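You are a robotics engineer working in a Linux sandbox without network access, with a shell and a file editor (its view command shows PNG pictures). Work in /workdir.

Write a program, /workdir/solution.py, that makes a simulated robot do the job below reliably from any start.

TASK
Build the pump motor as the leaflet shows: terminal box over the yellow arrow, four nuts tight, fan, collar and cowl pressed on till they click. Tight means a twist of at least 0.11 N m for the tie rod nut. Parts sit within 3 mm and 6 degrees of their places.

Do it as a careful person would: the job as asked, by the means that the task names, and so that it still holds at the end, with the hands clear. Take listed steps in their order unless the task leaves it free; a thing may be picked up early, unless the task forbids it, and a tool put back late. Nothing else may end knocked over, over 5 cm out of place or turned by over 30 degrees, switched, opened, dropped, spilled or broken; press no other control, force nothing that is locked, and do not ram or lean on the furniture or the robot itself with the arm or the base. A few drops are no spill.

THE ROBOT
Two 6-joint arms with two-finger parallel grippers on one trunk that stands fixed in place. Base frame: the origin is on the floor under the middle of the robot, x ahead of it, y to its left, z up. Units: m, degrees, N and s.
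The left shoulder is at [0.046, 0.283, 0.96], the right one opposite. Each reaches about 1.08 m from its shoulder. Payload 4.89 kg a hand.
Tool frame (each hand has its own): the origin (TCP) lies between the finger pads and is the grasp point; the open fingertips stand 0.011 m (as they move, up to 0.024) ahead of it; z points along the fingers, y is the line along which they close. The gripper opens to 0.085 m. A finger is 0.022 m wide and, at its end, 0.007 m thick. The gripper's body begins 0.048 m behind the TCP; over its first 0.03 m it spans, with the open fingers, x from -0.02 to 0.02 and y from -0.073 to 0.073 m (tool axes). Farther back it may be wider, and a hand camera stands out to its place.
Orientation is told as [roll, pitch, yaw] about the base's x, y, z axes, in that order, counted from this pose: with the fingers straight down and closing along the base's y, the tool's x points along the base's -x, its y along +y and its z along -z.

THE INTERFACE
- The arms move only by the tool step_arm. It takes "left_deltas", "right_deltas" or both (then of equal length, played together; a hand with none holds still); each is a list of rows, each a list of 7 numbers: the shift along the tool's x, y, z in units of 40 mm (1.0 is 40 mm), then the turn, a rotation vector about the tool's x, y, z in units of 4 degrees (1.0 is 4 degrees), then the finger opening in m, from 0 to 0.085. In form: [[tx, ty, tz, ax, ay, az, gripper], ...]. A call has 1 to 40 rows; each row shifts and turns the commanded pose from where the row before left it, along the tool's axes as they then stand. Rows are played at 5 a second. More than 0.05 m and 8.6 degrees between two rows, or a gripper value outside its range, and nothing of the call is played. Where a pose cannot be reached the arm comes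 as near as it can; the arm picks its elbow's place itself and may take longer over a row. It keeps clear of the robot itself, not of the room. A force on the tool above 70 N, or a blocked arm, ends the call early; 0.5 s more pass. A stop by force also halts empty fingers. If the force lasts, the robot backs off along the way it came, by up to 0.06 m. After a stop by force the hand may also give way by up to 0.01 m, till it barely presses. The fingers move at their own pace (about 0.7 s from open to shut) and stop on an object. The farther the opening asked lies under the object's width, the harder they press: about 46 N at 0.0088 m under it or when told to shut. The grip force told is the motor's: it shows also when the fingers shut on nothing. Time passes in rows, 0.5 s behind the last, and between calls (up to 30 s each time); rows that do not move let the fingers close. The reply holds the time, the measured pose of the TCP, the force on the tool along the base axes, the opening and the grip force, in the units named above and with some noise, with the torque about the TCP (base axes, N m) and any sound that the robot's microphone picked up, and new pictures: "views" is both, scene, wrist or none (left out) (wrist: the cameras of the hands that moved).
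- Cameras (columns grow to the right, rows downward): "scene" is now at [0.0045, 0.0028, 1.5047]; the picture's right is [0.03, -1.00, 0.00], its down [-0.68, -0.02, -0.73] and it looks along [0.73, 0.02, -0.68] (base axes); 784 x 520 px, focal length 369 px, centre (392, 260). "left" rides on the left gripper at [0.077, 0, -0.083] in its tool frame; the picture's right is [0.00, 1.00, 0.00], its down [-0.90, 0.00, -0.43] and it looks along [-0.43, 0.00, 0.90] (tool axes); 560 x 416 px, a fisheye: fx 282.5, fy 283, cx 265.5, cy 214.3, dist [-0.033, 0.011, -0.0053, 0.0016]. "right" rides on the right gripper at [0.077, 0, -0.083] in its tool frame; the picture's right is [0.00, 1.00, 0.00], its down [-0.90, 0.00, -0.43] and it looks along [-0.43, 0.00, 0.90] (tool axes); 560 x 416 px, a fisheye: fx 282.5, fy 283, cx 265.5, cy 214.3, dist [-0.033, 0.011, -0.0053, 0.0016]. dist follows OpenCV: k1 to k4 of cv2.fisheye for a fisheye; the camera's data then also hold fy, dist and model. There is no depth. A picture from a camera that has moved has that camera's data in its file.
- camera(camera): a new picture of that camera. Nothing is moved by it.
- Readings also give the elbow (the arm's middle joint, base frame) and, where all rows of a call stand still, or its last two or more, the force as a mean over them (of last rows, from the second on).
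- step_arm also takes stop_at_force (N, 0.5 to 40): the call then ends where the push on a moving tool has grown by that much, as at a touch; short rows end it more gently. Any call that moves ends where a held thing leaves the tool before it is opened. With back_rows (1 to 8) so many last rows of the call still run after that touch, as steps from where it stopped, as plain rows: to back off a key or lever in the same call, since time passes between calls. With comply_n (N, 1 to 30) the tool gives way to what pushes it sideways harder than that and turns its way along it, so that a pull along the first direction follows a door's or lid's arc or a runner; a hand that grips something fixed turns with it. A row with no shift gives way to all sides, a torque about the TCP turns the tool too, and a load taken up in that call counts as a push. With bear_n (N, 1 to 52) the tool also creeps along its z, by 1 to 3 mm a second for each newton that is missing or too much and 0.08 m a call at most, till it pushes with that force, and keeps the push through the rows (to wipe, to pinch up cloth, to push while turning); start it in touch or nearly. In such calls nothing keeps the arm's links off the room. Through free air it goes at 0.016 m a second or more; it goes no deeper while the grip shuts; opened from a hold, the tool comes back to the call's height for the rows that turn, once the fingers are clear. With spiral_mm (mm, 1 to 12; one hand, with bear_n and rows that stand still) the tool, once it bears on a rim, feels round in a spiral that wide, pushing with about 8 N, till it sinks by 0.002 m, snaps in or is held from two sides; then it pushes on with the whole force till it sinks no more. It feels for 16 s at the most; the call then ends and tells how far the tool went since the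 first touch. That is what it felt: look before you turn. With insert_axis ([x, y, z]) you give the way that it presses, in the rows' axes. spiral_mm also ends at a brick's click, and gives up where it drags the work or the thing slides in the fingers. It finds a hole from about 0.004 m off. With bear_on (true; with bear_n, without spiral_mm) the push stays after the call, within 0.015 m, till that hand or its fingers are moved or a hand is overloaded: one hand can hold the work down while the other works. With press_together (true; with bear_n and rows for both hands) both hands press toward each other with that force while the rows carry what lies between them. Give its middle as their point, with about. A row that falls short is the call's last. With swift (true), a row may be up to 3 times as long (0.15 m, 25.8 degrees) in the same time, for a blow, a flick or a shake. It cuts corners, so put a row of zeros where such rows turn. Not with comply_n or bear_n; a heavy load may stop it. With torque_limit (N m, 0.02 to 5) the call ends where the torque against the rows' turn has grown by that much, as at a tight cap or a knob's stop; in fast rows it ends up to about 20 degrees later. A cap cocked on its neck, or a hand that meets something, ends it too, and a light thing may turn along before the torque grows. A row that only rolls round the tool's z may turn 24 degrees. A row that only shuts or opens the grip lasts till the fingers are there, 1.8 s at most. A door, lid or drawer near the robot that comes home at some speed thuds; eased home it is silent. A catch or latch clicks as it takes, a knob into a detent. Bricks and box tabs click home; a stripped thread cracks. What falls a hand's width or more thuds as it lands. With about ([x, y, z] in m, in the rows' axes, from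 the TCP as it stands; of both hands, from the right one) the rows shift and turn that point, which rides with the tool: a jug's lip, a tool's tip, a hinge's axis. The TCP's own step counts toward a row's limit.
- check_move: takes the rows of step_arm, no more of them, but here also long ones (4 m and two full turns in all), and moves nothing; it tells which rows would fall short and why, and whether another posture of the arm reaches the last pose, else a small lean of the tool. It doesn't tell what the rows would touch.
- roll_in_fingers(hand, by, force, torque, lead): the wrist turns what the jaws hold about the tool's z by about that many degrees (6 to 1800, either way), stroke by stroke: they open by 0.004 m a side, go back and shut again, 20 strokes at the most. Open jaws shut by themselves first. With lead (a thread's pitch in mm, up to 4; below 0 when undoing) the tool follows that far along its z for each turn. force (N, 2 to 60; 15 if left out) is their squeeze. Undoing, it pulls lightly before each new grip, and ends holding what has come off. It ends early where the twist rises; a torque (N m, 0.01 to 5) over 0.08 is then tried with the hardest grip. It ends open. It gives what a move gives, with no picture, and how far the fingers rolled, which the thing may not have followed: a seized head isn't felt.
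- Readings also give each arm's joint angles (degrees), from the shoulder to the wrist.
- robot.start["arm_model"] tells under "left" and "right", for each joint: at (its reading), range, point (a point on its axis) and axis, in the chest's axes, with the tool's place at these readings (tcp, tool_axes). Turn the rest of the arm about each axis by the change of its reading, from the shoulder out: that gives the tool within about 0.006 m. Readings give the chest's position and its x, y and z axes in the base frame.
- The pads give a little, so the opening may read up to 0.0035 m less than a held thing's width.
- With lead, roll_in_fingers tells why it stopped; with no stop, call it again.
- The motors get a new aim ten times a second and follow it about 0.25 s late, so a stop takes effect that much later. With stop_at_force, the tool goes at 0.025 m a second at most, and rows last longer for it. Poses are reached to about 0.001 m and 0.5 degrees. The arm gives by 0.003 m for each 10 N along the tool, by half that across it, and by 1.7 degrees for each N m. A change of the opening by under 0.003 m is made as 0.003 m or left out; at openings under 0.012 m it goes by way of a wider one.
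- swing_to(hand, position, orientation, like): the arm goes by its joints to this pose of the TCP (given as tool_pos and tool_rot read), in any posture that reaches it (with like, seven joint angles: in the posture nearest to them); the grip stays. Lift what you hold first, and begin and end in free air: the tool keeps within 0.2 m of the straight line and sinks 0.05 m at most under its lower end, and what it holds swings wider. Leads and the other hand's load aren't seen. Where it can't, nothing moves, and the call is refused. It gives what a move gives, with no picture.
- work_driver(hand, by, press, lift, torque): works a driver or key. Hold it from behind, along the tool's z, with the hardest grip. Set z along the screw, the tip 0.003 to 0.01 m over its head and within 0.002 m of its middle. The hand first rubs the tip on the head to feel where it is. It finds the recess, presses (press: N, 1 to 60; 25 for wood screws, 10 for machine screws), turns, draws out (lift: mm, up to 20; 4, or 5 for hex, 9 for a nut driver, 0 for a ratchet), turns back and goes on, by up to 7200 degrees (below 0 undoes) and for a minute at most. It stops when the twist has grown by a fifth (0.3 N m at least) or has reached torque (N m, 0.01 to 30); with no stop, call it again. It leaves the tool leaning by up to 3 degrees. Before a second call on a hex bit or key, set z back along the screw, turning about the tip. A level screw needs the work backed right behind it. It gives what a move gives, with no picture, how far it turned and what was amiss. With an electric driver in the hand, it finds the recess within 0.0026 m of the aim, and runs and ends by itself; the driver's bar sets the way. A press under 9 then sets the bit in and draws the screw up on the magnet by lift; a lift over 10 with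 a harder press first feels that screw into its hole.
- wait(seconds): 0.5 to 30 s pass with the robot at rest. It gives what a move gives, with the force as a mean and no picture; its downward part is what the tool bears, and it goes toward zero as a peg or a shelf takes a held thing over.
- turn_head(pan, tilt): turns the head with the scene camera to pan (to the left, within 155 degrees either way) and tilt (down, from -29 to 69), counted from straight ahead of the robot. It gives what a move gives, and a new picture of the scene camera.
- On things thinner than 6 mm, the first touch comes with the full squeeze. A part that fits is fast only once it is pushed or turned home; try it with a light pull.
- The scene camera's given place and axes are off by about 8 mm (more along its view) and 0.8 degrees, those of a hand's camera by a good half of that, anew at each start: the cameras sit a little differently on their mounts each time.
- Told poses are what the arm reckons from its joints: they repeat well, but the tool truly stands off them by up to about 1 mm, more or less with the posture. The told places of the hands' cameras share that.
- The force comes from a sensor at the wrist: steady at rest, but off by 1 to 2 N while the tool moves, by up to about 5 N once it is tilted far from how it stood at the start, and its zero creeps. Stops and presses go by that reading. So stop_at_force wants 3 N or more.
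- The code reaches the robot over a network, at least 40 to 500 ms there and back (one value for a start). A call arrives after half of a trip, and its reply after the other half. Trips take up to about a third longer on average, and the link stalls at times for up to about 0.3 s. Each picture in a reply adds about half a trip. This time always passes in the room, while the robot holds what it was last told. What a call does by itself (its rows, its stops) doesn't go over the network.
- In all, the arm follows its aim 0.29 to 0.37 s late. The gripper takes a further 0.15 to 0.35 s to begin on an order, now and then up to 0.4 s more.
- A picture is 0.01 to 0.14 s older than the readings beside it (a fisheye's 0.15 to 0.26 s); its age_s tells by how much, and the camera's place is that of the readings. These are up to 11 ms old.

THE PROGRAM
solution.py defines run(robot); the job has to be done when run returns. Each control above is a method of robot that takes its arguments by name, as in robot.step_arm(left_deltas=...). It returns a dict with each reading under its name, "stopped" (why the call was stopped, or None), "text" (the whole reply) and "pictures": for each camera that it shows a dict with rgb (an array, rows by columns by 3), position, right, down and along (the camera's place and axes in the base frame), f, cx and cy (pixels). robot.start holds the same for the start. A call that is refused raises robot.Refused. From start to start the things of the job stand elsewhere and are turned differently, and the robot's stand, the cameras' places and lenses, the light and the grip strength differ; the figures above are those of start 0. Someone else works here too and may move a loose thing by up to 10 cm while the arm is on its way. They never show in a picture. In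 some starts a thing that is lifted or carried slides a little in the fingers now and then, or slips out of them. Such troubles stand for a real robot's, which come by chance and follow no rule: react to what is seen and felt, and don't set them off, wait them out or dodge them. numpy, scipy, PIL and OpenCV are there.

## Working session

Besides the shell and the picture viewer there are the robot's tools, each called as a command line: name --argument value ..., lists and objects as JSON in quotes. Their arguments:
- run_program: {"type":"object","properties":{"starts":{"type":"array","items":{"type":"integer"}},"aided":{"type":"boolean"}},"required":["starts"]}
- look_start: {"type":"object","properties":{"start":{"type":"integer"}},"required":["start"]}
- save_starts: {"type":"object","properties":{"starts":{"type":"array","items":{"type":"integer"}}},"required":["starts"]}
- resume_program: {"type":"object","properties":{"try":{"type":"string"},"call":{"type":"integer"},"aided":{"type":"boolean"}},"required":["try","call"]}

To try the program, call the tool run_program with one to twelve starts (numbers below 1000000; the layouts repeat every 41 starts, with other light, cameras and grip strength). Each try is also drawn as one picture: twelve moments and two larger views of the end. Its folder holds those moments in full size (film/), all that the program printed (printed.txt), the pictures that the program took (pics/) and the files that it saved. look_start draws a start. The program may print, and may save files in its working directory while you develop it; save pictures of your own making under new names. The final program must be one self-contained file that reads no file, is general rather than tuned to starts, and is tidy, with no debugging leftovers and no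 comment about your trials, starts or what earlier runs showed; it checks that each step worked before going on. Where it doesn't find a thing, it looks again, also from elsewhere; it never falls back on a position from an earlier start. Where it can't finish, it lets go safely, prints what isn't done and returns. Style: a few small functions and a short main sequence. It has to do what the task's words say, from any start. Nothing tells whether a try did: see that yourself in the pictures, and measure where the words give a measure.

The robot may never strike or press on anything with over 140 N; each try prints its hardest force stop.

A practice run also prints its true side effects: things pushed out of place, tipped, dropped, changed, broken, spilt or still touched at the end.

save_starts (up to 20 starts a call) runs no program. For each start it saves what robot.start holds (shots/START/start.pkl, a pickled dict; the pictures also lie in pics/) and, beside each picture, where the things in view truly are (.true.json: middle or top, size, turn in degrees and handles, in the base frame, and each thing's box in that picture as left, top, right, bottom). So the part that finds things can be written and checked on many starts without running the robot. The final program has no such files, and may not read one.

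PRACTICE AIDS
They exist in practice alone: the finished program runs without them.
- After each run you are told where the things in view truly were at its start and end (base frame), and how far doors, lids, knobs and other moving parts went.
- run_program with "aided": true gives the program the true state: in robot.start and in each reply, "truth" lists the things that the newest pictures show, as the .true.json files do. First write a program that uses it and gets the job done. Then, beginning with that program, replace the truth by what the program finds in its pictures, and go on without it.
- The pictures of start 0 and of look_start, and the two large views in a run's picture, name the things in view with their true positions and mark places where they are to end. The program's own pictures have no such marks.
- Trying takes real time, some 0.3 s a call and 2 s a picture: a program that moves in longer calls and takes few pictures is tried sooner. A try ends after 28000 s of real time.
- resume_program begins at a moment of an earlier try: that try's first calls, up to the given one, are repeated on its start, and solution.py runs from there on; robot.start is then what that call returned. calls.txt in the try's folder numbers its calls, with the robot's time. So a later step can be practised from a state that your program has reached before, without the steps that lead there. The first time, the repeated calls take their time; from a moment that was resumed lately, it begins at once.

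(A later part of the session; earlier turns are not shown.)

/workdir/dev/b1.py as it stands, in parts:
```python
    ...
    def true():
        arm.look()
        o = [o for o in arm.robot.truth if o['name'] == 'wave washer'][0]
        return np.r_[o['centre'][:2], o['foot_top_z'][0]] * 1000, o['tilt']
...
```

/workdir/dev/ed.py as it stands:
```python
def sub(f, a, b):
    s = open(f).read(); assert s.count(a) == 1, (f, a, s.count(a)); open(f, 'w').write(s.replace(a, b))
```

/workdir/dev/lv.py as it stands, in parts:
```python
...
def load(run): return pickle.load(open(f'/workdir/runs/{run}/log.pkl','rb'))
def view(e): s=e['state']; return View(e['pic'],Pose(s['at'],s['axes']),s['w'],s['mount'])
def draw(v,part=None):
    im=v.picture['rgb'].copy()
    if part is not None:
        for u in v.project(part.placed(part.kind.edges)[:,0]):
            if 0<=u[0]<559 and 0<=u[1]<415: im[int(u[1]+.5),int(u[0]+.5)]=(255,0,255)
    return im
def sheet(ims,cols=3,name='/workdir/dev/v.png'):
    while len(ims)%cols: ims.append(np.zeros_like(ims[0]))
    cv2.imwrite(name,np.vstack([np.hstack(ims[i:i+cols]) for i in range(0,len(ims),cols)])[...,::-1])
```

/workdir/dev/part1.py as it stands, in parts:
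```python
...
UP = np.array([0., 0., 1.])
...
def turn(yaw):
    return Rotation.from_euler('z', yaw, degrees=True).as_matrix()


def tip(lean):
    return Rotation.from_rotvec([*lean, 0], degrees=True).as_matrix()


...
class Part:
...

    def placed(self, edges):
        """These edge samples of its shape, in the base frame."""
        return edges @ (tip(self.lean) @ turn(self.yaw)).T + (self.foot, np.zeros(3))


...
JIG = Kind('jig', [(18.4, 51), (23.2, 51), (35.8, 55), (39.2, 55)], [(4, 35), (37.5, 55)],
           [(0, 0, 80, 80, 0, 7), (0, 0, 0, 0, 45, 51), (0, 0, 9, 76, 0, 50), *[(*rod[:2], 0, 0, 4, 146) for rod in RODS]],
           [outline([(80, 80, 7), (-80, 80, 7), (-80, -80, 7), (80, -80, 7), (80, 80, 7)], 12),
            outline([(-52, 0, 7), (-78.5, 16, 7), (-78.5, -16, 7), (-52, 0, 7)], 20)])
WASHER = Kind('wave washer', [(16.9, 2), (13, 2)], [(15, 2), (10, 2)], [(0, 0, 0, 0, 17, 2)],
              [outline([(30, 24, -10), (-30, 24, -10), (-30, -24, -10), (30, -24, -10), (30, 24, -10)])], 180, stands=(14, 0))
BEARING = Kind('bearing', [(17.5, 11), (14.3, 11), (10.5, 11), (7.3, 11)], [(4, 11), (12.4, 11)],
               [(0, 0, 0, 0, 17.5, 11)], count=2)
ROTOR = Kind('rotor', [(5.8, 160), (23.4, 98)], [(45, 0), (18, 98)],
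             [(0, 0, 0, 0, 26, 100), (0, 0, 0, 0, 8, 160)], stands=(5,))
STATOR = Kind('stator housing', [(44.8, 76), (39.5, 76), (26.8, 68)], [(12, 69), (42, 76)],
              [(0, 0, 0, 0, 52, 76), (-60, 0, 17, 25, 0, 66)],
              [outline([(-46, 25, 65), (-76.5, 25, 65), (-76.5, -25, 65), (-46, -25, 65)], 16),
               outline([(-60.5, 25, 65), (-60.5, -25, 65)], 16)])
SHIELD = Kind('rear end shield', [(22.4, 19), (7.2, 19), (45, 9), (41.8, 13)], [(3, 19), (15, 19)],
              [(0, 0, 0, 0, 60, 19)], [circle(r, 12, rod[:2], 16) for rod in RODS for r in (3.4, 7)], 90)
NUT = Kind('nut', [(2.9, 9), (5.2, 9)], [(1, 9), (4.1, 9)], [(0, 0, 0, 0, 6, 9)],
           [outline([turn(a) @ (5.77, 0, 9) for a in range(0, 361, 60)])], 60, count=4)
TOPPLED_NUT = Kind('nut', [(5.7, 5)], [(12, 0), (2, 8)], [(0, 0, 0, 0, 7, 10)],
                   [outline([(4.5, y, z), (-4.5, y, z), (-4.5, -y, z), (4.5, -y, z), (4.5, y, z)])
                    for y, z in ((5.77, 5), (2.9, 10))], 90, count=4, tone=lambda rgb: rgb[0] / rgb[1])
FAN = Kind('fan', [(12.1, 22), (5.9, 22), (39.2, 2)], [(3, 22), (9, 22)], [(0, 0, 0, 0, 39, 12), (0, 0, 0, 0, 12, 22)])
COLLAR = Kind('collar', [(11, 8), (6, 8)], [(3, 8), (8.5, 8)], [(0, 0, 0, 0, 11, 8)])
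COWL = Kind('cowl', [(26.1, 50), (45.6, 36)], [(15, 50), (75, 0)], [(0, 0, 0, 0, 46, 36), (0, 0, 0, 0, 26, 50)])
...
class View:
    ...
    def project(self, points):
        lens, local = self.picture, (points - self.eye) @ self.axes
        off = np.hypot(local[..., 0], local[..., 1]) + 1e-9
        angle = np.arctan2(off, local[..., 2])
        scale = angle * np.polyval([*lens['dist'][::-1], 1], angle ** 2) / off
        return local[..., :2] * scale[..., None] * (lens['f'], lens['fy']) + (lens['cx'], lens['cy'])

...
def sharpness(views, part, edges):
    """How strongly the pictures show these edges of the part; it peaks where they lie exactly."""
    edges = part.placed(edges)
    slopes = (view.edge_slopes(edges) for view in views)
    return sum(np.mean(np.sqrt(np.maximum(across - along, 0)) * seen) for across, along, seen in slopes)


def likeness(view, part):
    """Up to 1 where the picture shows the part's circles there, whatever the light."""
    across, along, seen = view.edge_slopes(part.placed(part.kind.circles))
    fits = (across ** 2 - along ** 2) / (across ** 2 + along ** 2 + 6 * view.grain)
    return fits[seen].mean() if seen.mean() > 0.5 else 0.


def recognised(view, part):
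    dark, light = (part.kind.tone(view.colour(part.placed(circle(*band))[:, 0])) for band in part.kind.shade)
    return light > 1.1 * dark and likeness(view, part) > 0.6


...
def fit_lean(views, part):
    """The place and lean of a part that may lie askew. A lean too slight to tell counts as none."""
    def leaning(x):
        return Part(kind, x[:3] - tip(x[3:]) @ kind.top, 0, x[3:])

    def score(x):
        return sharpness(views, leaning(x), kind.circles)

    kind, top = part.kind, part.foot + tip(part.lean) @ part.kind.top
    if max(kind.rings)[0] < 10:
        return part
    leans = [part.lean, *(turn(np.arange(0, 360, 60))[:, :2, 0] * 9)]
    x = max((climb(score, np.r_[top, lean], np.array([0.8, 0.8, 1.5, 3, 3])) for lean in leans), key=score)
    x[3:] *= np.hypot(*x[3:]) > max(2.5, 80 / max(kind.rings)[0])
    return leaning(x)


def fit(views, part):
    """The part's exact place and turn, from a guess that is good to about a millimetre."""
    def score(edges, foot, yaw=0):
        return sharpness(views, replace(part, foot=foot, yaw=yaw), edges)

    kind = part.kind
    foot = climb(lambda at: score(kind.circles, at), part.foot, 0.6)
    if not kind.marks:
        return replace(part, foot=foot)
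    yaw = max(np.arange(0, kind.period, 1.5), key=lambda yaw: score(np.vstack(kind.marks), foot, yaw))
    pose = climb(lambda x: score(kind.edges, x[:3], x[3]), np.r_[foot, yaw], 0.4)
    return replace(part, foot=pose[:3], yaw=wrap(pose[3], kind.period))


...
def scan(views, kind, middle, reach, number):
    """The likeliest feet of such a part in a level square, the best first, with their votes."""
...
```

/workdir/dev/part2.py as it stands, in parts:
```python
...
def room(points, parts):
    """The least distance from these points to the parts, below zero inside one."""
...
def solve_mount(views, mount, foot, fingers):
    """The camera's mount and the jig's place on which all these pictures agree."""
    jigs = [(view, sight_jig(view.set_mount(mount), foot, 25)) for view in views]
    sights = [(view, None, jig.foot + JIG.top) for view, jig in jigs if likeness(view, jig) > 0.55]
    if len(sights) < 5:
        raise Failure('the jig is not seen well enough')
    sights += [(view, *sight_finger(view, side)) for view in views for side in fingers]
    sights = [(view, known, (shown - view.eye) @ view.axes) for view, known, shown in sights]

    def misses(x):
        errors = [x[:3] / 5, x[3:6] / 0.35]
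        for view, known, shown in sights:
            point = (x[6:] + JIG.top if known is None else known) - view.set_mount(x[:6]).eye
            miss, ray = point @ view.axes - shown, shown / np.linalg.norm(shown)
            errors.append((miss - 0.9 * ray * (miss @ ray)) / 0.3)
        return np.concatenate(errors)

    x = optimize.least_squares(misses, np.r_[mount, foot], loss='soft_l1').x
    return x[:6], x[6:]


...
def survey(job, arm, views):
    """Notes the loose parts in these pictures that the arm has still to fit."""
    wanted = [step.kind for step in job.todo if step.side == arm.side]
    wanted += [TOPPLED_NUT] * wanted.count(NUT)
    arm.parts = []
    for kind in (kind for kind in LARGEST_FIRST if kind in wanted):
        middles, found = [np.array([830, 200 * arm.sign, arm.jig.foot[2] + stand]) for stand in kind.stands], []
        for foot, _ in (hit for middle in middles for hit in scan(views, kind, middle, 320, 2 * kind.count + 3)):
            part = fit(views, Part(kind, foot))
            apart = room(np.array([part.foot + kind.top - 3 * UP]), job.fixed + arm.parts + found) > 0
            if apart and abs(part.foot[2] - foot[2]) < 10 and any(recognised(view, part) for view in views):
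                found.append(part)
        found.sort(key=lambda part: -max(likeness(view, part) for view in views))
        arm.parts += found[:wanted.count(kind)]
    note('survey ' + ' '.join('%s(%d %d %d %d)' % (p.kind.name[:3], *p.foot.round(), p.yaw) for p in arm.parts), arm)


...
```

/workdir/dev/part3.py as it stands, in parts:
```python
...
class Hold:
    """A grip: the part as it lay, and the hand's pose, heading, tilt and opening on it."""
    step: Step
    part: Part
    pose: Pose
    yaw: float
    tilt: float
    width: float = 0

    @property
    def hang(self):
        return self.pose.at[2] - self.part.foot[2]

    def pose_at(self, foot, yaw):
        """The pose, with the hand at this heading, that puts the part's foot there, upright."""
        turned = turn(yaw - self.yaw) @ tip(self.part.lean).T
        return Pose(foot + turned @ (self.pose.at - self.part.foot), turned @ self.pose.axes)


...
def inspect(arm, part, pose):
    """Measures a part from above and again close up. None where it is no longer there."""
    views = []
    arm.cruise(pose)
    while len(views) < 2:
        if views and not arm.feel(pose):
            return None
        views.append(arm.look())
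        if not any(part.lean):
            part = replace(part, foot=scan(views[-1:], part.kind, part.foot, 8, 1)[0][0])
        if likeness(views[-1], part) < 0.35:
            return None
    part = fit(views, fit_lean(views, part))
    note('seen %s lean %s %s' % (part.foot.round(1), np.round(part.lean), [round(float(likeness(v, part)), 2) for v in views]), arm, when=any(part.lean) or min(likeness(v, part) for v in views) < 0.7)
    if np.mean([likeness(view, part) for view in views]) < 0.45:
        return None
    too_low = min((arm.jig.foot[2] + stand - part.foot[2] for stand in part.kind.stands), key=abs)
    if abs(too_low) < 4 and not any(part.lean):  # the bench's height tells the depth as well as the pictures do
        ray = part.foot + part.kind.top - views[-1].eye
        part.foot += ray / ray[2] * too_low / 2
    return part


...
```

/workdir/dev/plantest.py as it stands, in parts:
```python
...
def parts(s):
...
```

```bash
cd /workdir; cat dev/wrap.py dev/quick.py dev/lv.py dev/show.sh dev/ed.py; ls; ls dev; ls runs 2>/dev/null | tail -20
```

```text
# ======== development wrapper
import pickle as _pickle, traceback as _tb
_NAMES = {WASHER:'wave washer',BEARING:'orange-sealed bearing',ROTOR:'motor rotor',SHIELD:'rear end shield',STATOR:'upright stator housing',NUT:'tie rod nut',TOPPLED_NUT:'tie rod nut',FAN:'cooling fan',COLLAR:'fan collar',COWL:'fan cowl'}
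class _Spy:
    def __init__(s, robot): s.r, s.start, s.n, s.log, s.truth, s.t, s.out = robot, robot.start, 0, [], [], 0, open('notes.txt', 'w'); s.Refused = robot.Refused
    def __getattr__(s, name):
        f = getattr(s.r, name)
        def call(**kw):
            r = f(**kw); s.last = r; s.n += 1; s.t = r.get('time_s', s.t); s.truth = r.get('truth', s.truth)
            if r.get('stopped') and 'as was asked' not in r['stopped']: s.say('  STOP', r['stopped'][:150])
            if r.get('heard'): s.say('  HEARD', r['heard'])
            if name != 'check_move' and any('out of reach' in k for k in r): s.say('  SHORT', [(k, v) for k, v in r.items() if 'out of reach' in k])
            _watch(s)
            if name == 'camera': s.log.append(dict(n=s.n, side=kw['camera'], pic=r['pictures'][kw['camera']], truth=r.get('truth'), where=[f.name for f in _tb.extract_stack()[-6:-1]], state=_state(kw['camera'])))
            return r
        return call
    def say(s, *a): print(s.n, int(s.t), *a, file=s.out, flush=True)
_arms = {}
def _state(side):
    a = _arms.get(side)
    if a is None: return None
    h = a.hold
    return dict(at=a.pose.at, axes=a.pose.axes, w=a.width, mount=a.mount, jig=a.jig and (a.jig.foot, a.jig.yaw), hold=h and (h.step.kind.name, h.part.foot, h.part.yaw, h.pose.at, h.pose.axes))
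_init = Arm.__init__
def _arm_init(self, robot, side): _init(self, robot, side); _arms[side] = self
Arm.__init__ = _arm_init
_buf = []
def _true(s, k, foot):
    c = [o for o in s.truth or [] if o['name'] == _NAMES[k]]
    if not c: return ''
    o = min(c, key=lambda o: np.linalg.norm(np.array(o['centre']) * 1000 - foot)); f = np.r_[np.array(o['centre'][:2]), o['foot_top_z'][0]] * 1000
    if k is STATOR: f = f + turn(o['yaw'] + 90)[:, 0] * 11.5
    return 'true %s d %s y%d t%d' % (_f(f, 0), _f(f - foot), o['yaw'], o['tilt'])
def _f(v, n=1): return '(' + ' '.join('%.*f' % (n, x) for x in v) + ')'
_last = {}
_ref = {}
def _watch(s):
    for side, a in _arms.items():
        h = a.hold
        if not h or not s.last or side + '_tool_pos' not in s.last: continue
        c = [o for o in s.truth or [] if o['name'] == _NAMES[h.step.kind]]
        if not c: continue
        at = 1000 * np.array(s.last[side + '_tool_pos'])
        o = min(c, key=lambda o: np.linalg.norm(np.array(o['centre']) * 1000 - at))
        axes = Rotation.from_euler('xyz', s.last[side + '_tool_rot'], degrees=True).as_matrix() @ pointing(0, 0)
        d = (np.array(o['centre']) * 1000 - at) @ axes
        if np.linalg.norm(d) > 300: continue
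        old = _ref.get(id(h))
        if old is None: _ref[id(h)] = (d, o['tilt'], h); continue
        if np.linalg.norm(d - old[0]) > 2.2 or abs(o['tilt'] - old[1]) > 2:
            s.say('  MOVED', h.step.kind.name[:6], _f(d - old[0]), 't%d' % o['tilt'], 'at', _f(at, 0), [f.name for f in _tb.extract_stack()[-8:-3]])
            _ref[id(h)] = (d, o['tilt'], h)
def note(tag, arm, goal=None, look=False, nut=None, when=True, log=False):
    if not when: return
    if log: _buf.append(tag); return
    if look: arm.look()
    s = arm.robot; t = ''
    if arm.hold: _last[arm.side] = arm.hold
    h = arm.hold or (_last.get(arm.side) if tag.split()[0] in ('pushed', 'click', 'pressed', 'SLIP') else None)
    if nut: t = _true(s, NUT, nut.foot) + ' ' + ' '.join(_buf); _buf.clear()
    elif h:
        foot = arm.pose.at + arm.pose.axes @ h.pose.axes.T @ (h.part.foot - h.pose.at); k = h.step.kind
        t = k.name[:6] + ' ' + (_true(s, k, foot) or _f(foot))
    s.say(tag, t, ('togo %s' % _f(arm.pose.at - goal.at)) if goal else '', 'w%.1f F%s' % (arm.width, _f(arm.force, 0)))
_run = run
def run(robot):
    spy = _Spy(robot)
    try: _run(spy)
    except Exception: spy.say(_tb.format_exc()); raise
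    finally: _pickle.dump(spy.log, open('log.pkl', 'wb'))

for _s in NUTS: _s.finish = None
tighten = lambda arm, nut: None
import sys, pickle; sys.path.insert(0,'/workdir')
exec(open('/workdir/dev/part1.py').read()+open('/workdir/dev/part2.py').read()+open('/workdir/dev/part3.py').read())
np.set_printoptions(precision=2,suppress=True,linewidth=200)
def load(run): return pickle.load(open(f'/workdir/runs/{run}/log.pkl','rb'))
def view(e): s=e['state']; return View(e['pic'],Pose(s['at'],s['axes']),s['w'],s['mount'])
def draw(v,part=None):
    im=v.picture['rgb'].copy()
    if part is not None:
        for u in v.project(part.placed(part.kind.edges)[:,0]):
            if 0<=u[0]<559 and 0<=u[1]<415: im[int(u[1]+.5),int(u[0]+.5)]=(255,0,255)
    return im
def sheet(ims,cols=3,name='/workdir/dev/v.png'):
    while len(ims)%cols: ims.append(np.zeros_like(ims[0]))
    cv2.imwrite(name,np.vstack([np.hstack(ims[i:i+cols]) for i in range(0,len(ims),cols)])[...,::-1])
for d in /workdir/runs/$1_start*; do echo "== $d"; grep -v "survey\|MOVED\|HEARD\|lowered\|pushed\|gripped\|jig" $d/notes.txt | cut -c1-${2:-120}; done
def sub(f, a, b):
    s = open(f).read(); assert s.count(a) == 1, (f, a, s.count(a)); open(f, 'w').write(s.replace(a, b))
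dev
pics
runs
shots
solution.py
start0
__pycache__
b1.py
b_washer.py
ba.py
base0.py
base1.py
base2.py
build.sh
cal0.pkl
cal_jig.pkl
cal_sift.pkl
calib.py
cam.py
cases.pkl
cases.py
crops.py
data.py
det.py
drift_model.py
ed.py
exp_a.py
exp_drift.py
fing.py
fing2.py
geo.py
inhand.py
inject.py
kin.py
lv.py
mkresume.py
mont.py
padcal.py
padcal2.py
padfit.py
part1.py
part2.py
part3.py
plantest.py
quick.py
show.sh
t.py
t1.py
t2.py
t3.py
t4.py
t5.py
t6.py
t7.py
t8.py
v.png
v1
v2
v3
vis.py
wrap.py
zfix.py
040_start7
041_start7
042_start13
042_start14
042_start17
042_start18
043_start17
044_start17
045_start13
045_start14
045_start17
045_start18
046_start17
047_start18
048_start18
049_start17
050_start14
050_start28
050_start33
050_start36
```

```bash
cd /workdir; cat runs/050_start36/notes.txt | cut -c1-200 | tail -60; cat > dev/t9.py <<'E'
from lv import *
L=load('050_start36')
for i,e in enumerate(L):
    if 'inspect' in e['where'] and e['side']=='right': print(i,e['n'],e['where'][-4:],e['state']['at'].round())
E
cd dev; python t9.py
```

```text
388 657 survey cow(1029 -302 739 0) fan(905 -308 740 0) col(851 -236 740 0) nut(618 -223 739 7) nut(816 -222 740 0) nut(761 -124 740 27) nut(756 0 742 1)   w85.3 F(-1 -0 1)
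399 686 gripped tilt 33 nut (616.6 -223.7 740.1)  w9.9 F(-1 -1 2)
405 701 lowered nut (888.5 78.1 885.1) togo (-0.4 -0.2 1.9) w9.9 F(-2 -0 4)
408 705 lowered nut (889.5 78.7 885.7) togo (0.9 0.4 2.5) w9.9 F(-1 -1 4)
411 708 lowered nut (888.4 77.6 883.4) togo (-0.5 -0.7 0.2) w9.9 F(-0 1 1)
425 731 gripped tilt 33 nut true (760 -124 740) d (0.3 0.8 -0.1) y24 t180  w9.9 F(-1 0 1)
431 744 lowered nut true (811 1 883) d (0.4 0.3 0.0) y29 t180 togo (-0.4 -0.1 -0.2) w9.9 F(-1 0 2)
445 767 gripped tilt 33 nut true (815 -222 740) d (1.0 0.2 -0.1) y-56 t0  w9.9 F(-1 0 1)
451 781 lowered nut true (889 1 883) d (0.6 0.6 -0.4) y-32 t1 togo (-0.2 -0.2 0.3) w9.9 F(-1 -0 1)
462 797 seen [7.516e+02 3.000e-01 7.418e+02] lean [0 0] [0.13, 0.83]   w22.1 F(-1 0 1)
465 802 gripped tilt 33 nut true (756 1 740) d (3.9 0.5 -1.5) y-119 t0  w9.9 F(-1 0 2)
471 816 lowered nut true (814 81 886) d (2.6 2.4 -1.8) y-87 t0 togo (0.3 0.2 4.6) w9.9 F(-0 -0 2)
474 820 lowered nut true (815 81 887) d (3.0 2.5 -0.9) y-87 t0 togo (0.9 0.0 4.7) w9.9 F(0 -0 3)
477 824 lowered nut true (813 80 886) d (3.3 2.1 -1.8) y-87 t0 togo (-1.2 -0.6 4.6) w9.9 F(0 -0 1)
480 829 lowered nut true (814 82 887) d (3.0 2.4 -0.8) y-87 t0 togo (-0.2 1.1 4.6) w9.9 F(0 0 3)
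483 833 lowered nut true (814 80 886) d (2.8 2.2 -2.1) y-87 t0 togo (0.2 -0.8 4.9) w9.9 F(-1 0 2)
486 837 lowered nut true (813 81 886) d (2.7 2.2 -1.9) y-87 t0 togo (-0.7 0.4 4.7) w9.9 F(0 0 3)
489 842 lowered nut true (815 80 886) d (2.8 2.4 -1.9) y-87 t0 togo (1.2 -0.9 4.7) w9.9 F(0 -0 2)
492 846 lowered nut true (815 83 886) d (2.9 2.4 -2.0) y-87 t0 togo (1.0 2.1 4.8) w9.9 F(-0 1 2)
495 850 lowered nut true (812 78 885) d (2.8 2.0 -1.5) y-87 t1 togo (-1.7 -2.4 3.3) w9.9 F(-2 1 2)
498 854 lowered nut true (813 83 886) d (3.0 2.4 -1.8) y-87 t1 togo (-1.0 2.2 4.6) w9.9 F(-1 0 2)
501 859 lowered nut true (816 79 886) d (3.6 2.6 -1.9) y-87 t0 togo (1.4 -2.2 4.7) w9.9 F(-0 1 2)
504 863 lowered nut true (811 80 885) d (2.9 2.4 -1.3) y-87 t1 togo (-2.9 -0.7 3.1) w9.9 F(-0 -0 1)
507 867 lowered nut true (816 82 886) d (2.5 2.7 -1.8) y-87 t0 togo (2.5 0.7 4.6) w9.9 F(0 0 3)
513 888 set down nut true (756 1 740) d (3.7 0.7 -1.4) y-119 t1 togo (0.2 -0.2 -0.1) w9.9 F(-1 1 1)
529 908 survey cow(1029 -302 739 0) fan(904 -308 740 0) col(851 -236 740 0) nut(985 108 742 4) nut(756 0 743 -2)   w85.3 F(0 -0 2)
531 908 miss None   w85.3 F(0 -0 2)
544 932 survey cow(1030 -302 738 0) fan(905 -308 739 0) col(851 -236 739 0) nut(985 94 741 -1) nut(756 0 743 4)   w85.3 F(-0 0 0)
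546 932 miss None   w85.3 F(-0 0 0)
559 955 survey cow(1028 -302 740 0) fan(904 -308 741 0) col(850 -236 741 0) nut(756 0 740 4)   w85.3 F(-0 0 1)
570 984 gripped tilt 33 nut true (756 0 740) d (1.5 0.2 -0.4) y-119 t1  w9.9 F(-1 -0 1)
576 997 lowered nut true (812 79 885) d (0.9 0.5 -0.5) y-86 t1 togo (0.0 0.1 2.3) w9.9 F(-1 -0 4)
579 1001 lowered nut true (813 80 886) d (0.7 0.6 -0.9) y-86 t1 togo (1.2 0.7 3.7) w9.9 F(0 0 2)
582 1005 lowered nut true (811 79 882) d (0.8 1.1 -0.6) y-86 t0 togo (-0.9 -0.5 -0.6) w9.9 F(-0 -0 0)
596 1028 gripped tilt 25 fan true (904 -308 740) d (0.9 0.6 -0.4) y-96 t0  w23.9 F(-1 1 2)
599 1035 INJECT 0.4 fan true (883 -169 931) d (1.3 0.3 -1.1) y-87 t0  w23.9 F(0 0 -0)
600 1036   HEARD thud
600 1036   MOVED fan (70.4 78.9 178.6) t180 at (878 -170 970) ['mount', 'bring', 'insert', 'carry', 'jaws']
601 1038 SLIP fan true (871 -91 740) d (-10.7 78.4 -192.0) y108 t180  w0.0 F(0 0 0)
614 1052 survey cow(1029 -302 739 0) col(851 -236 740 0)   w85.3 F(-0 -0 0)
623 1066 fallen [-2.6 -6.4 -3.1] y0.0 lean [7.5 2.8] like [0.33, 0.29, 0.04]    w85.3 F(0 0 0)
623 1066 miss None   w85.3 F(0 0 0)
636 1081 survey cow(1030 -302 738 0) col(851 -236 739 0)   w85.3 F(0 0 1)
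645 1096 fallen [-3.7 -5.8 -2.6] y0.0 lean [8.3 4.6] like [0.25, 0.26, 0.05]    w85.3 F(0 1 1)
645 1096 miss None   w85.3 F(0 1 1)
658 1111 survey cow(1029 -302 740 0) col(851 -236 740 0)   w85.3 F(-0 -0 1)
667 1126 fallen [-11.3  -8.2   5.1] y0.0 lean [ 2.9 -0.9] like [0.26, 0.25, 0.09]    w85.3 F(1 -0 -0)
667 1126 miss None   w85.3 F(1 -0 -0)
680 1141 survey cow(1030 -302 738 0) col(851 -236 740 0)   w85.3 F(-0 0 0)
689 1156 fallen [-4.5 -6.1 -2.4] y0.0 lean [11.4  4.6] like [0.29, 0.23, 0.07]    w85.3 F(1 0 -0)
689 1156 miss None   w85.3 F(1 0 -0)
702 1171 survey cow(1029 -302 739 0) col(851 -236 740 0)   w85.3 F(0 -0 -0)
711 1186 fallen [ -0.5 -12.5   4. ] y0.0 lean [3.2 8.1] like [0.16, 0.23, 0.13]    w85.3 F(1 0 1)
711 1186 miss None   w85.3 F(1 0 1)
724 1201 survey cow(1030 -302 738 0) col(851 -236 740 0)   w85.3 F(1 0 0)
733 1216 fallen [-23.   -4.4  23.2] y0.0 lean [-0.  0.] like [0.21, 0.17, 0.26]    w85.3 F(1 1 0)
733 1216 miss None   w85.3 F(1 1 0)
746 1231 survey cow(1029 -302 739 0) col(851 -236 740 0)   w85.3 F(-0 1 0)
755 1245 fallen [-9.1 -7.9  1.2] y0.0 lean [-0. -0.] like [0.14, 0.17, 0.12]    w85.3 F(1 0 0)
755 1245 miss None   w85.3 F(1 0 0)
33 187 ['bring', 'take', 'inspect', 'look'] [810. -68. 960.]
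34 190 ['bring', 'take', 'inspect', 'look'] [810. -69. 863.]
51 337 ['bring', 'take', 'inspect', 'look'] [ 674. -145.  960.]
52 340 ['bring', 'take', 'inspect', 'look'] [ 674. -145.  806.]
57 364 ['bring', 'take', 'inspect', 'look'] [ 743. -125.  960.]
58 367 ['bring', 'take', 'inspect', 'look'] [ 742. -125.  806.]
63 393 ['bring', 'take', 'inspect', 'look'] [ 589. -227.  960.]
64 396 ['bring', 'take', 'inspect', 'look'] [ 589. -226.  805.]
65 419 ['bring', 'take', 'inspect', 'look'] [ 734. -137.  960.]
66 422 ['bring', 'take', 'inspect', 'look'] [ 734. -138.  806.]
67 439 ['bring', 'take', 'inspect', 'look'] [ 786. -221.  960.]
68 442 ['bring', 'take', 'inspect', 'look'] [ 786. -222.  805.]
69 459 ['bring', 'take', 'inspect', 'look'] [726.  -0. 960.]
70 462 ['bring', 'take', 'inspect', 'look'] [726.  -1. 808.]
83 564 ['bring', 'take', 'inspect', 'look'] [726.  -2. 960.]
84 567 ['bring', 'take', 'inspect', 'look'] [727.  -2. 805.]
85 590 ['bring', 'take', 'inspect', 'look'] [ 881. -311.  960.]
86 593 ['bring', 'take', 'inspect', 'look'] [ 881. -312.  819.]
```

```bash
cd /workdir/dev; cat > t9.py <<'E'
from lv import *
L=load('050_start36')
ims=[]
for a in (69,83):
    vs=[view(L[a]),view(L[a+1])]
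    for v in vs:
        for foot,sc in scan([v],NUT,np.array([756,0,741.]),8,3):
            print(a,foot,round(sc,2),round(likeness(v,Part(NUT,foot)),2))
        print()
    for z in (738,740,742,744):
        for foot,sc in scan(vs,NUT,np.array([756,0,z*1.]),8,2):
            p=fit(vs,Part(NUT,foot)); print(' joint',z,foot,round(sc,2),p.foot,[round(likeness(v,p),2) for v in vs])
    for v in vs:
        p=Part(NUT,np.array([755.3,0.3,740.3]),1)
        u=v.project(p.foot+UP*5).astype(int)
        im=v.picture['rgb'][u[1]-30:u[1]+30,u[0]-30:u[0]+30]
        ims.append(cv2.resize(im,None,fx=6,fy=6,interpolation=cv2.INTER_CUBIC))
sheet(ims,4)
E
python t9.py
```

```text
69 [755.   1. 741.] 0.78 0.85
69 [764.  -5. 741.] 0.15 0.22

69 [753.   0. 741.] 0.75 0.79
69 [757.  -8. 741.] 0.19 0.26

 joint 738 [758.   1. 738.] 0.7 [756.53   0.58 739.02] [np.float64(0.89), np.float64(0.82)]
 joint 738 [748.   4. 738.] 0.18 [749.74   3.37 738.06] [np.float64(0.21), np.float64(0.07)]
 joint 740 [755.   0. 740.] 0.71 [756.53   0.58 739.03] [np.float64(0.89), np.float64(0.82)]
 joint 740 [759.  -8. 740.] 0.16 [760.19  -6.7  740.76] [np.float64(0.03), np.float64(0.35)]
 joint 742 [751.   0. 742.] 0.66 [751.3    0.31 741.98] [np.float64(0.14), np.float64(0.83)]
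 joint 742 [755.  -8. 742.] 0.16 [755.58  -7.21 742.91] [np.float64(-0.04), np.float64(0.35)]
 joint 744 [748.   0. 744.] 0.68 [751.34   0.29 741.94] [np.float64(0.14), np.float64(0.83)]
 joint 744 [750.   8. 744.] 0.18 [751.57   6.84 744.24] [np.float64(-0.02), np.float64(0.28)]
83 [755.   0. 741.] 0.82 0.88
83 [764.   1. 741.] 0.17 0.28

83 [753.   0. 741.] 0.76 0.84
83 [759.  -8. 741.] 0.22 0.33
83 [759.   8. 741.] 0.16 0.34

 joint 738 [759.   0. 738.] 0.75 [755.88   0.1  739.63] [np.float64(0.88), np.float64(0.87)]
 joint 738 [764.  -8. 738.] 0.21 [765.36  -7.24 738.08] [np.float64(0.14), np.float64(0.37)]
 joint 740 [755.   0. 740.] 0.8 [755.89   0.09 739.63] [np.float64(0.88), np.float64(0.87)]
 joint 740 [760.  -8. 740.] 0.21 [761.44  -5.94 740.95] [np.float64(0.14), np.float64(0.26)]
 joint 742 [752.  -1. 742.] 0.71 [750.61  -0.46 742.55] [np.float64(0.24), np.float64(0.87)]
 joint 744 [748.  -1. 744.] 0.73 [750.56  -0.52 742.6 ] [np.float64(0.24), np.float64(0.87)]
 joint 744 [751.   8. 744.] 0.17 [749.76   9.33 746.04] [np.float64(0.18), np.float64(0.42)]
```

View /workdir/dev/v.png

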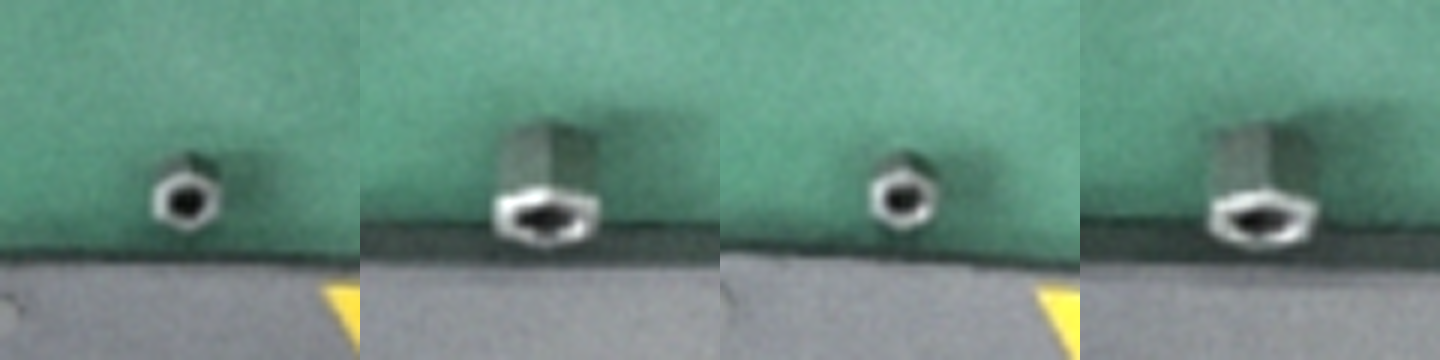

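```bash
cd /workdir/dev; cat > t9.py <<'E'
from lv import *
L=load('050_start36')
ims=[]
idx=[i for i,e in enumerate(L) if 'tour' in e['where'] and e['side']=='right' and 513<e['n']<560]
print(idx)
for k in range(0,12,4):
    vs=[view(L[i]) for i in idx[k:k+4]]
    jig=L[idx[k]]['state']['jig']
    for kind in (NUT,TOPPLED_NUT):
      for foot,sc in scan(vs,kind,np.array([830,-200,jig[0][2]]),320,11):
        p=fit(vs,Part(kind,foot))
        rec=[recognised(v,p) for v in vs]
        if any(rec) or np.hypot(foot[0]-756,foot[1])<10: print(k,kind is NUT,foot,round(sc,2),p.foot,[round(float(likeness(v,p)),2) for v in vs],rec)
    if k==0:
        for v in vs: ims.append(draw(v,Part(NUT,np.array([985,108,742.]))))
sheet(ims,2)
E
python t9.py
```

```text
[71, 72, 73, 74, 75, 76, 77, 78, 79, 80, 81, 82]
0 True [985.   108.   741.16] 0.71 [984.89 107.7  741.67] [0.0, 0.0, 0.98, 0.0] [np.False_, np.False_, np.True_, np.False_]
0 True [640.    63.   741.16] 0.65 [639.52  62.44 741.53] [0.0, 0.0, 0.0, 0.7] [np.False_, np.False_, np.False_, np.True_]
0 True [756.     0.   741.16] 0.63 [756.09   0.25 740.67] [0.34, 0.0, 0.86, 0.58] [np.False_, False, np.True_, np.False_]
0 True [ 849.   -236.    741.16] 0.62 [ 850.76 -235.65  738.17] [0.7, 0.81, 0.85, 0.81] [np.False_, np.True_, np.True_, np.True_]
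0 True [ 889.   -318.    741.16] 0.53 [ 888.29 -318.23  741.06] [0.53, 0.75, 0.34, 0.52] [np.False_, np.True_, np.False_, np.False_]
0 False [ 852.   -236.    741.16] 0.9 [ 851.04 -236.05  742.5 ] [0.86, 0.92, 0.97, 0.89] [np.True_, np.True_, np.True_, np.True_]
0 False [757.     1.   741.16] 0.6 [756.31   0.46 743.32] [0.58, 0.0, 0.89, 0.72] [np.False_, False, np.True_, np.True_]
4 True [985.    93.   741.16] 0.71 [984.99  93.72 740.62] [0.0, 0.0, 0.92, 0.32] [np.False_, np.False_, np.True_, np.False_]
4 True [756.     0.   741.16] 0.63 [755.85  -0.08 740.88] [0.27, 0.66, 0.85, 0.61] [np.False_, np.True_, np.True_, np.True_]
4 True [ 850.   -236.    741.16] 0.6 [ 851.08 -235.56  737.57] [0.71, 0.82, 0.88, 0.81] [np.True_, np.True_, np.True_, np.False_]
4 True [ 889.   -318.    741.16] 0.49 [ 890.1  -317.89  740.46] [0.32, 0.48, 0.67, 0.58] [np.False_, np.False_, np.True_, np.False_]
4 True [1070.   -336.    741.16] 0.48 [1072.1  -336.28  739.02] [0.0, 0.8, 0.01, 0.0] [np.False_, np.True_, np.False_, np.False_]
4 True [1081.   -329.    741.16] 0.42 [1081.1  -328.97  740.74] [0.0, 0.71, 0.02, 0.0] [np.False_, np.True_, np.False_, np.False_]
4 False [ 852.   -236.    741.16] 0.91 [ 851.16 -235.88  741.89] [0.88, 0.93, 0.98, 0.94] [np.True_, np.True_, np.True_, np.True_]
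4 False [756.     1.   741.16] 0.64 [756.14   0.44 743.28] [0.57, 0.77, 0.88, 0.79] [np.False_, np.True_, np.True_, np.True_]
8 True [ 849.   -236.    741.16] 0.69 [ 850.35 -236.12  739.71] [0.78, 0.76, 0.74, 0.81] [np.True_, np.True_, np.True_, np.True_]
8 True [756.     0.   741.16] 0.63 [756.11   0.32 739.61] [0.6, 0.0, 0.89, 0.44] [np.False_, np.False_, np.True_, np.False_]
8 True [880.   120.   741.16] 0.63 [879.14 121.02 741.8 ] [0.0, 0.0, 0.85, 0.0] [np.False_, np.False_, np.True_, np.False_]
8 True [ 902.   -291.    741.16] 0.53 [ 901.97 -290.33  742.16] [0.45, 0.67, 0.44, 0.0] [np.False_, np.True_, np.False_, False]
8 True [1062.   -336.    741.16] 0.46 [1063.06 -336.19  739.67] [0.08, 0.6, 0.0, 0.0] [np.False_, np.True_, np.False_, np.False_]
8 True [1074.   -332.    741.16] 0.45 [1087.01 -331.68  730.33] [0.05, 0.65, 0.0, 0.0] [np.False_, np.True_, np.False_, np.False_]
8 False [ 852.   -236.    741.16] 0.89 [ 850.24 -236.22  743.57] [0.9, 0.93, 0.93, 0.93] [np.True_, np.True_, np.True_, np.True_]
8 False [757.     1.   741.16] 0.62 [756.13   0.41 743.98] [0.71, 0.0, 0.89, 0.73] [np.True_, False, np.True_, np.True_]
8 False [ 891.   -339.    741.16] 0.5 [ 895.05 -341.    736.02] [0.53, 0.37, 0.7, 0.0] [np.False_, np.False_, np.True_, np.False_]
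```

View /workdir/dev/v.png

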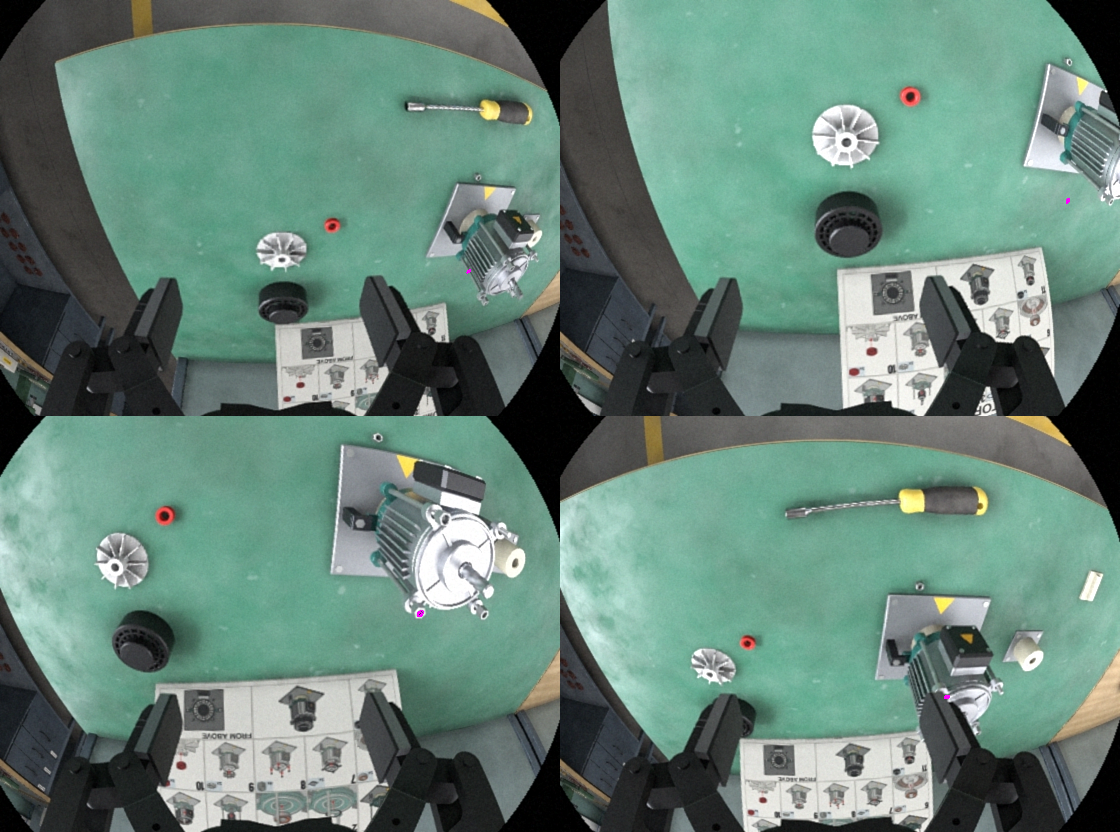

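```bash
cd /workdir/dev; cat plantest.py; ls ../shots | head -50 | tr '\n' ' '; python - <<'E'
import json,glob
f=sorted(glob.glob('/workdir/shots/36/pics/*.true.json'))
print(f)
d=json.load(open(f[-1]))
for o in (d if isinstance(d,list) else d['things']): 
    if 'driver' in o['name'] or 'nut' in o['name']: print(o)
E
```

```text
import sys, json, glob; sys.path.insert(0,'/workdir/dev')
import kin
exec(open('/workdir/dev/part1.py').read()+open('/workdir/dev/part2.py').read()+open('/workdir/dev/part3.py').read())
NAMES = {'wave washer':WASHER,'orange-sealed bearing':BEARING,'motor rotor':ROTOR,'rear end shield':SHIELD,'upright stator housing':STATOR,'tie rod nut':NUT,'cooling fan':FAN,'fan collar':COLLAR,'fan cowl':COWL}
def parts(s):
    T={}
    for f in glob.glob(f'/workdir/shots/{s}/pics/*.true.json'):
        d=json.load(open(f))
        for o in (d if isinstance(d,list) else d.get('things',d)): T[(o['name'],tuple(o['centre']))]=o
    out=[]
    for o in T.values():
        if o['name'] not in NAMES: continue
        k=NAMES[o['name']]; f=np.r_[o['centre'][:2],o['foot_top_z'][0]]*1000
        if k is STATOR: f=f+turn(o['yaw']+90)[:,0]*11.5
        out.append(Part(k,f,wrap(o['yaw']+90,k.period)))
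    return out
class Fake(Arm):
    def __init__(s, side):
        s.side=side; s.sign=1 if side=='left' else -1; s.shoulder=np.array([46,283*s.sign,960.]); s.hold=None; s.jig=Part(JIG,np.array([850,40,740.]),0)
    def reaches(s,pose):
        p=pose+turn(s.heading(pose.at))[:,0]*6
        return kin.ik(s.side,p.at/1000,p.axes)[1]<1 and kin.ik(s.side,p.at_height(s.cruise_height()).at/1000,p.axes)[1]<1
class J: pass
if __name__=='__main__':
  for s in range(40):
    P=parts(s); arms={sd:Fake(sd) for sd in ('left','right')}; job=J(); job.fixed=[arms['left'].jig]
    for sd,a in arms.items(): a.parts=[p for p in P if p.kind in [st.kind for st in CORE+NUTS+TOP if st.side==sd]]
    line=[]; job.fixed+=[replace(p,kind=STANDS[p.kind]) for p in P if p.kind in STANDS]
    for st in CORE+NUTS+TOP:
        a=arms[st.side]
        if any(p.kind is st.kind for p in a.parts):
            pl=plan_grip(a,st,a.parts,job.fixed+a.parts)
            if pl is None: line.append(st.kind.name[:4]+':NONE')
            else:
                others=job.fixed+[o for o in a.parts if o is not pl.part]
                c=min(room(hand_points(pl.pose.back(b),st.width+12),others) for b in (0,LAST_LOOK))
                a.hold=pl; foot=a.jig.foot+st.seat; g=pl.pose_at(foot,placing_heading(a,foot))
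                ok=st.kind is ROTOR or a.reaches(g); a.hold=None
                if c<8 or pl.tilt!=st.tilts[0] or not ok: line.append('%s:t%d c%d%s'%(st.kind.name[:4],pl.tilt,c,'' if ok else ' NOREACH'))
                a.parts.remove(pl.part)
        job.fixed.append(Part(st.kind,arms['left'].jig.foot+st.seat,0))
    if line: print(s,*line,end=' | ')
0 1 10 11 12 13 14 15 16 17 18 19 2 20 21 22 23 24 25 26 27 28 29 3 30 31 32 33 34 35 36 37 38 39 4 5 6 7 8 9 ['/workdir/shots/36/pics/000_left.true.json', '/workdir/shots/36/pics/000_right.true.json', '/workdir/shots/36/pics/000_scene.true.json']
{'name': 'tie rod nut', 'centre': [0.756, 0.001, 0.745], 'size': [0.012, 0.01, 0.009], 'yaw': -119.0, 'tilt': 0, 'foot_top_z': [0.74, 0.749]}
{'name': 'tie rod nut', 'centre': [0.703, -0.137, 0.745], 'size': [0.012, 0.01, 0.009], 'yaw': -102.0, 'tilt': 0, 'foot_top_z': [0.74, 0.749]}
{'name': 'tie rod nut', 'centre': [0.815, -0.222, 0.745], 'size': [0.012, 0.01, 0.009], 'yaw': -58.0, 'tilt': 0, 'foot_top_z': [0.74, 0.749]}
{'name': 'tie rod nut', 'centre': [0.618, -0.223, 0.745], 'size': [0.012, 0.01, 0.009], 'yaw': -54.0, 'tilt': 0, 'foot_top_z': [0.74, 0.749]}
{'name': 'nut driver', 'centre': [0.648, -0.05, 0.755], 'size': [0.229, 0.034, 0.03], 'yaw': -82.0, 'tilt': 0, 'foot_top_z': [0.74, 0.77], 'handles': [[0.638, 0.017, 0.755]], 'box': [369, 295, 438, 308]}
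```

```bash
cd /workdir/dev; cat > t9.py <<'E'
import json,glob,numpy as np
from plantest import *
rows=[]
for s in range(40):
    T={}
    for f in glob.glob(f'/workdir/shots/{s}/pics/*.true.json'):
        for o in json.load(open(f)): T[(o['name'],tuple(o['centre']))]=o
    dr=[o for o in T.values() if o['name']=='nut driver'][0]
    c=np.array(dr['centre'][:2])*1000; h=np.array(dr['handles'][0][:2])*1000; u=(h-c)/np.linalg.norm(h-c)
    out=[]
    for p in parts(s):
        d=p.foot[:2]-c; t=np.clip(d@u,-114,114); r=15 if t>15 else 6
        dist=np.linalg.norm(d-t*u)-r
        if dist<55: out.append('%s %d(t%d)'%(p.kind.name[:3],dist,t))
    print(s,c.round(),out)
print(set(o['name'] for o in T.values()))
E
python t9.py
```

```text
Traceback (most recent call last):
  File "/workdir/dev/t9.py", line 7, in <module>
    for o in json.load(open(f)): T[(o['name'],tuple(o['centre']))]=o
                                    ~^^^^^^^^
TypeError: string indices must be integers, not 'str'
```

```bash
cd /workdir/dev; sed -i "s/for o in json.load(open(f)):/for o in (lambda d: d if isinstance(d,list) else d['things'])(json.load(open(f))):/" t9.py; python t9.py
```

```text
0 [664. -13.] []
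1 [676.  64.] []
2 [703.  62.] ['bea 31(t114)']
3 [639.  48.] ['bea 53(t114)']
4 [669.  72.] []
5 [722.  61.] ['bea 53(t114)']
6 [684. -24.] ['nut 45(t-80)']
7 [688.  -8.] []Traceback (most recent call last):
  File "/workdir/dev/t9.py", line 8, in <module>
    dr=[o for o in T.values() if o['name']=='nut driver'][0]
       ~~~~~~~~~~~~~~~~~~~~~~~~~~~~~~~~~~~~~~~~~~~~~~~~~~^^^
IndexError: list index out of range
```

```bash
cd /workdir/dev; sed -i "s/    dr=\[o for o in T.values() if o\['name'\]=='nut driver'\]\[0\]/    dr=[o for o in T.values() if 'driver' in o['name']]\n    if not dr: print(s,'no driver',set(o['name'] for o in T.values())-set(NAMES)); continue\n    dr=dr[0]/" t9.py; python t9.py
```

```text
0 [664. -13.] []
1 [676.  64.] []
2 [703.  62.] ['bea 31(t114)']
3 [639.  48.] ['bea 53(t114)']
4 [669.  72.] []
5 [722.  61.] ['bea 53(t114)']
6 [684. -24.] ['nut 45(t-80)']
7 [688.  -8.] []
8 no driver set()
9 [717.  52.] ['bea 54(t114)', 'nut 53(t-114)']
10 [653.  41.] []
11 [681.  -6.] ['nut 53(t-114)']
12 [629.   8.] ['bea 48(t114)']
13 [670.  24.] ['bea 42(t114)']
14 [650. 122.] []
15 no driver set()
16 no driver set()
17 [646. 128.] []
18 [727.  36.] ['nut 47(t-114)']
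19 no driver set()
20 no driver set()
21 [700.  43.] []
22 [714.  54.] ['bea 40(t114)']
23 [676.  47.] []
24 [664. 141.] []
25 [663. -90.] ['col 32(t-114)']
26 [631. 114.] []
27 no driver set()
28 [666. 110.] []
29 [664.  57.] ['nut 27(t-114)']
30 [637. -17.] []
31 [658.  25.] []
32 [677. -56.] []
33 [638.  41.] []
34 no driver set()
35 [663. -29.] []
36 [648. -50.] ['nut 35(t-94)']
37 no driver set()
38 [699.  55.] []
39 [675.  47.] ['bea 43(t114)']
{'rear end shield', 'motor rotor', 'upright stator housing', 'wave washer', 'fan cowl', 'orange-sealed bearing', 'cooling fan', 'nut driver', 'fan collar'}
```

```bash
cd /workdir/dev; mkdir -p v4; cp part*.py v4/; python - <<'E'
from ed import sub
sub('part2.py', """            part = fit(views, Part(kind, foot))
            apart = room(np.array([part.foot + kind.top - 3 * UP]), job.fixed + arm.parts + found) > 0
            if apart and abs(part.foot[2] - foot[2]) < 10 and any(recognised(view, part) for view in views):
                found.append(part)
        found.sort(key=lambda part: -max(likeness(view, part) for view in views))
""", """            part, others = fit(views, Part(kind, foot)), job.fixed + arm.parts + found
            unhidden = [view for view in views if room(np.linspace(view.eye, part.top - 3 * UP, 200), others) > 0]
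            if abs(part.foot[2] - foot[2]) < 10 and any(recognised(view, part) for view in unhidden):
                found.append(part)
        found.sort(key=lambda part: -sum(likeness(view, part) for view in views))
""")
sub('part1.py', """    def placed(self, edges):
""", """    @property
    def top(self):
        return self.foot + tip(self.lean) @ self.kind.top

    def placed(self, edges):
""")
sub('part1.py', """    kind, top = part.kind, part.foot + tip(part.lean) @ part.kind.top
""", """    kind = part.kind
""")
sub('part1.py', "np.r_[top, lean]", "np.r_[part.top, lean]")
sub('part2.py', "(view, None, jig.foot + JIG.top)", "(view, None, jig.top)")
sub('part3.py', """    part = fit(views, fit_lean(views, part))
    note('seen""", """    ray = (part.top - views[1].eye) / (part.top - views[1].eye)[2]
    along = [replace(part, foot=part.foot + ray * rise) for rise in np.arange(-4, 4.1, 0.5)]
    part = fit(views, fit_lean(views, max(along, key=lambda part: sharpness(views, part, part.kind.circles))))
    note('seen""")
sub('part3.py', """        ray = part.foot + part.kind.top - views[-1].eye
        part.foot += ray / ray[2] * too_low / 2
""", """        part.foot += ray * too_low / 2
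""")
sub('part3.py', "    if np.mean([likeness(view, part) for view in views]) < 0.45:\n        return None\n    too_low", "    if sum(likeness(view, part) for view in views) < 0.9 or min(likeness(view, part) for view in views) < 0.25:\n        return None\n    too_low")
E
cat > t9.py <<'E'
# regression of inspect on logged views, with survey heights off by up to 3 mm
from lv import *
import glob, os
NAMES = {'wave washer':WASHER,'orange-sealed bearing':BEARING,'motor rotor':ROTOR,'rear end shield':SHIELD,'upright stator housing':STATOR,'tie rod nut':NUT,'cooling fan':FAN,'fan collar':COLLAR,'fan cowl':COWL}
def note(*a,**k): pass
class A:
    def __init__(s,vs,jig): s.vs=list(vs); s.jig=Part(JIG,*jig)
    def cruise(s,p): pass
    def feel(s,p): return True
    def look(s): return s.vs.pop(0)
res={}
for run in sys.argv[1:]:
    L=load(run)
    for a,b in zip(L,L[1:]):
        if a['where'][-2]=='inspect' and b['where'][-2]=='inspect' and b['n']-a['n']<5 and b['state']['at'][2]<a['state']['at'][2]-5:
            s=b['state']; tgt=s['at']+s['axes'][:,2]*55
            c=[o for o in b['truth'] if o['name'] in NAMES]
            if not c: continue
            def dist(o): return np.linalg.norm(np.r_[o['centre'][:2],o['foot_top_z'][1]]*1000-tgt)
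            o=min(c,key=dist); k=NAMES[o['name']]
            if o['tilt']>1 or dist(o)>70: continue
            f=np.r_[o['centre'][:2],o['foot_top_z'][0]]*1000
            if k is STATOR: f=f+turn(o['yaw']+90)[:,0]*11.5
            vs=[view(a),view(b)]
            out=[]
            for dz in (-3,0,3):
                p=inspect(A(vs,s['jig']),Part(k,f+(0.5,-0.5,dz)),None)
                out.append(np.full(3,np.nan) if p is None else p.foot-f)
            out=np.array(out); res.setdefault(k.name,[]).append(out)
            if not np.all(np.abs(out-out[1])<0.6): print(run,a['n'],k.name,out.round(1).tolist())
for k,v in res.items(): v=np.array(v).reshape(-1,3); print(k,len(v),np.nanmean(v,0),np.nanstd(v,0),np.isnan(v[:,0]).sum())
E
ls ../runs | tail -50 | tr '\n' ' '; time python t9.py 050_start36 050_start33 050_start28 050_start14
```

```text
029_start8 030_start1 030_start2 030_start3 030_start4 031_start4 032_start1 032_start2 032_start3 032_start4 033_start2 034_start2 035_start2 036_start2 037_start2 037_start3 037_start5 037_start6 038_start10 038_start11 038_start15 038_start2 038_start5 038_start7 038_start8 038_start9 039_start15 039_start21 039_start5 039_start7 040_start7 041_start7 042_start13 042_start14 042_start17 042_start18 043_start17 044_start17 045_start13 045_start14 045_start17 045_start18 046_start17 047_start18 048_start18 049_start17 050_start14 050_start28 050_start33 050_start36 Traceback (most recent call last):
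  File "/workdir/dev/t9.py", line 27, in <module>
    p=inspect(A(vs,s['jig']),Part(k,f+(0.5,-0.5,dz)),None)
  File "<string>", line 632, in inspect
NameError: name 'note' is not defined. Did you mean: 'None'?

real	0m1.063s
user	0m1.128s
sys	0m0.126s
```

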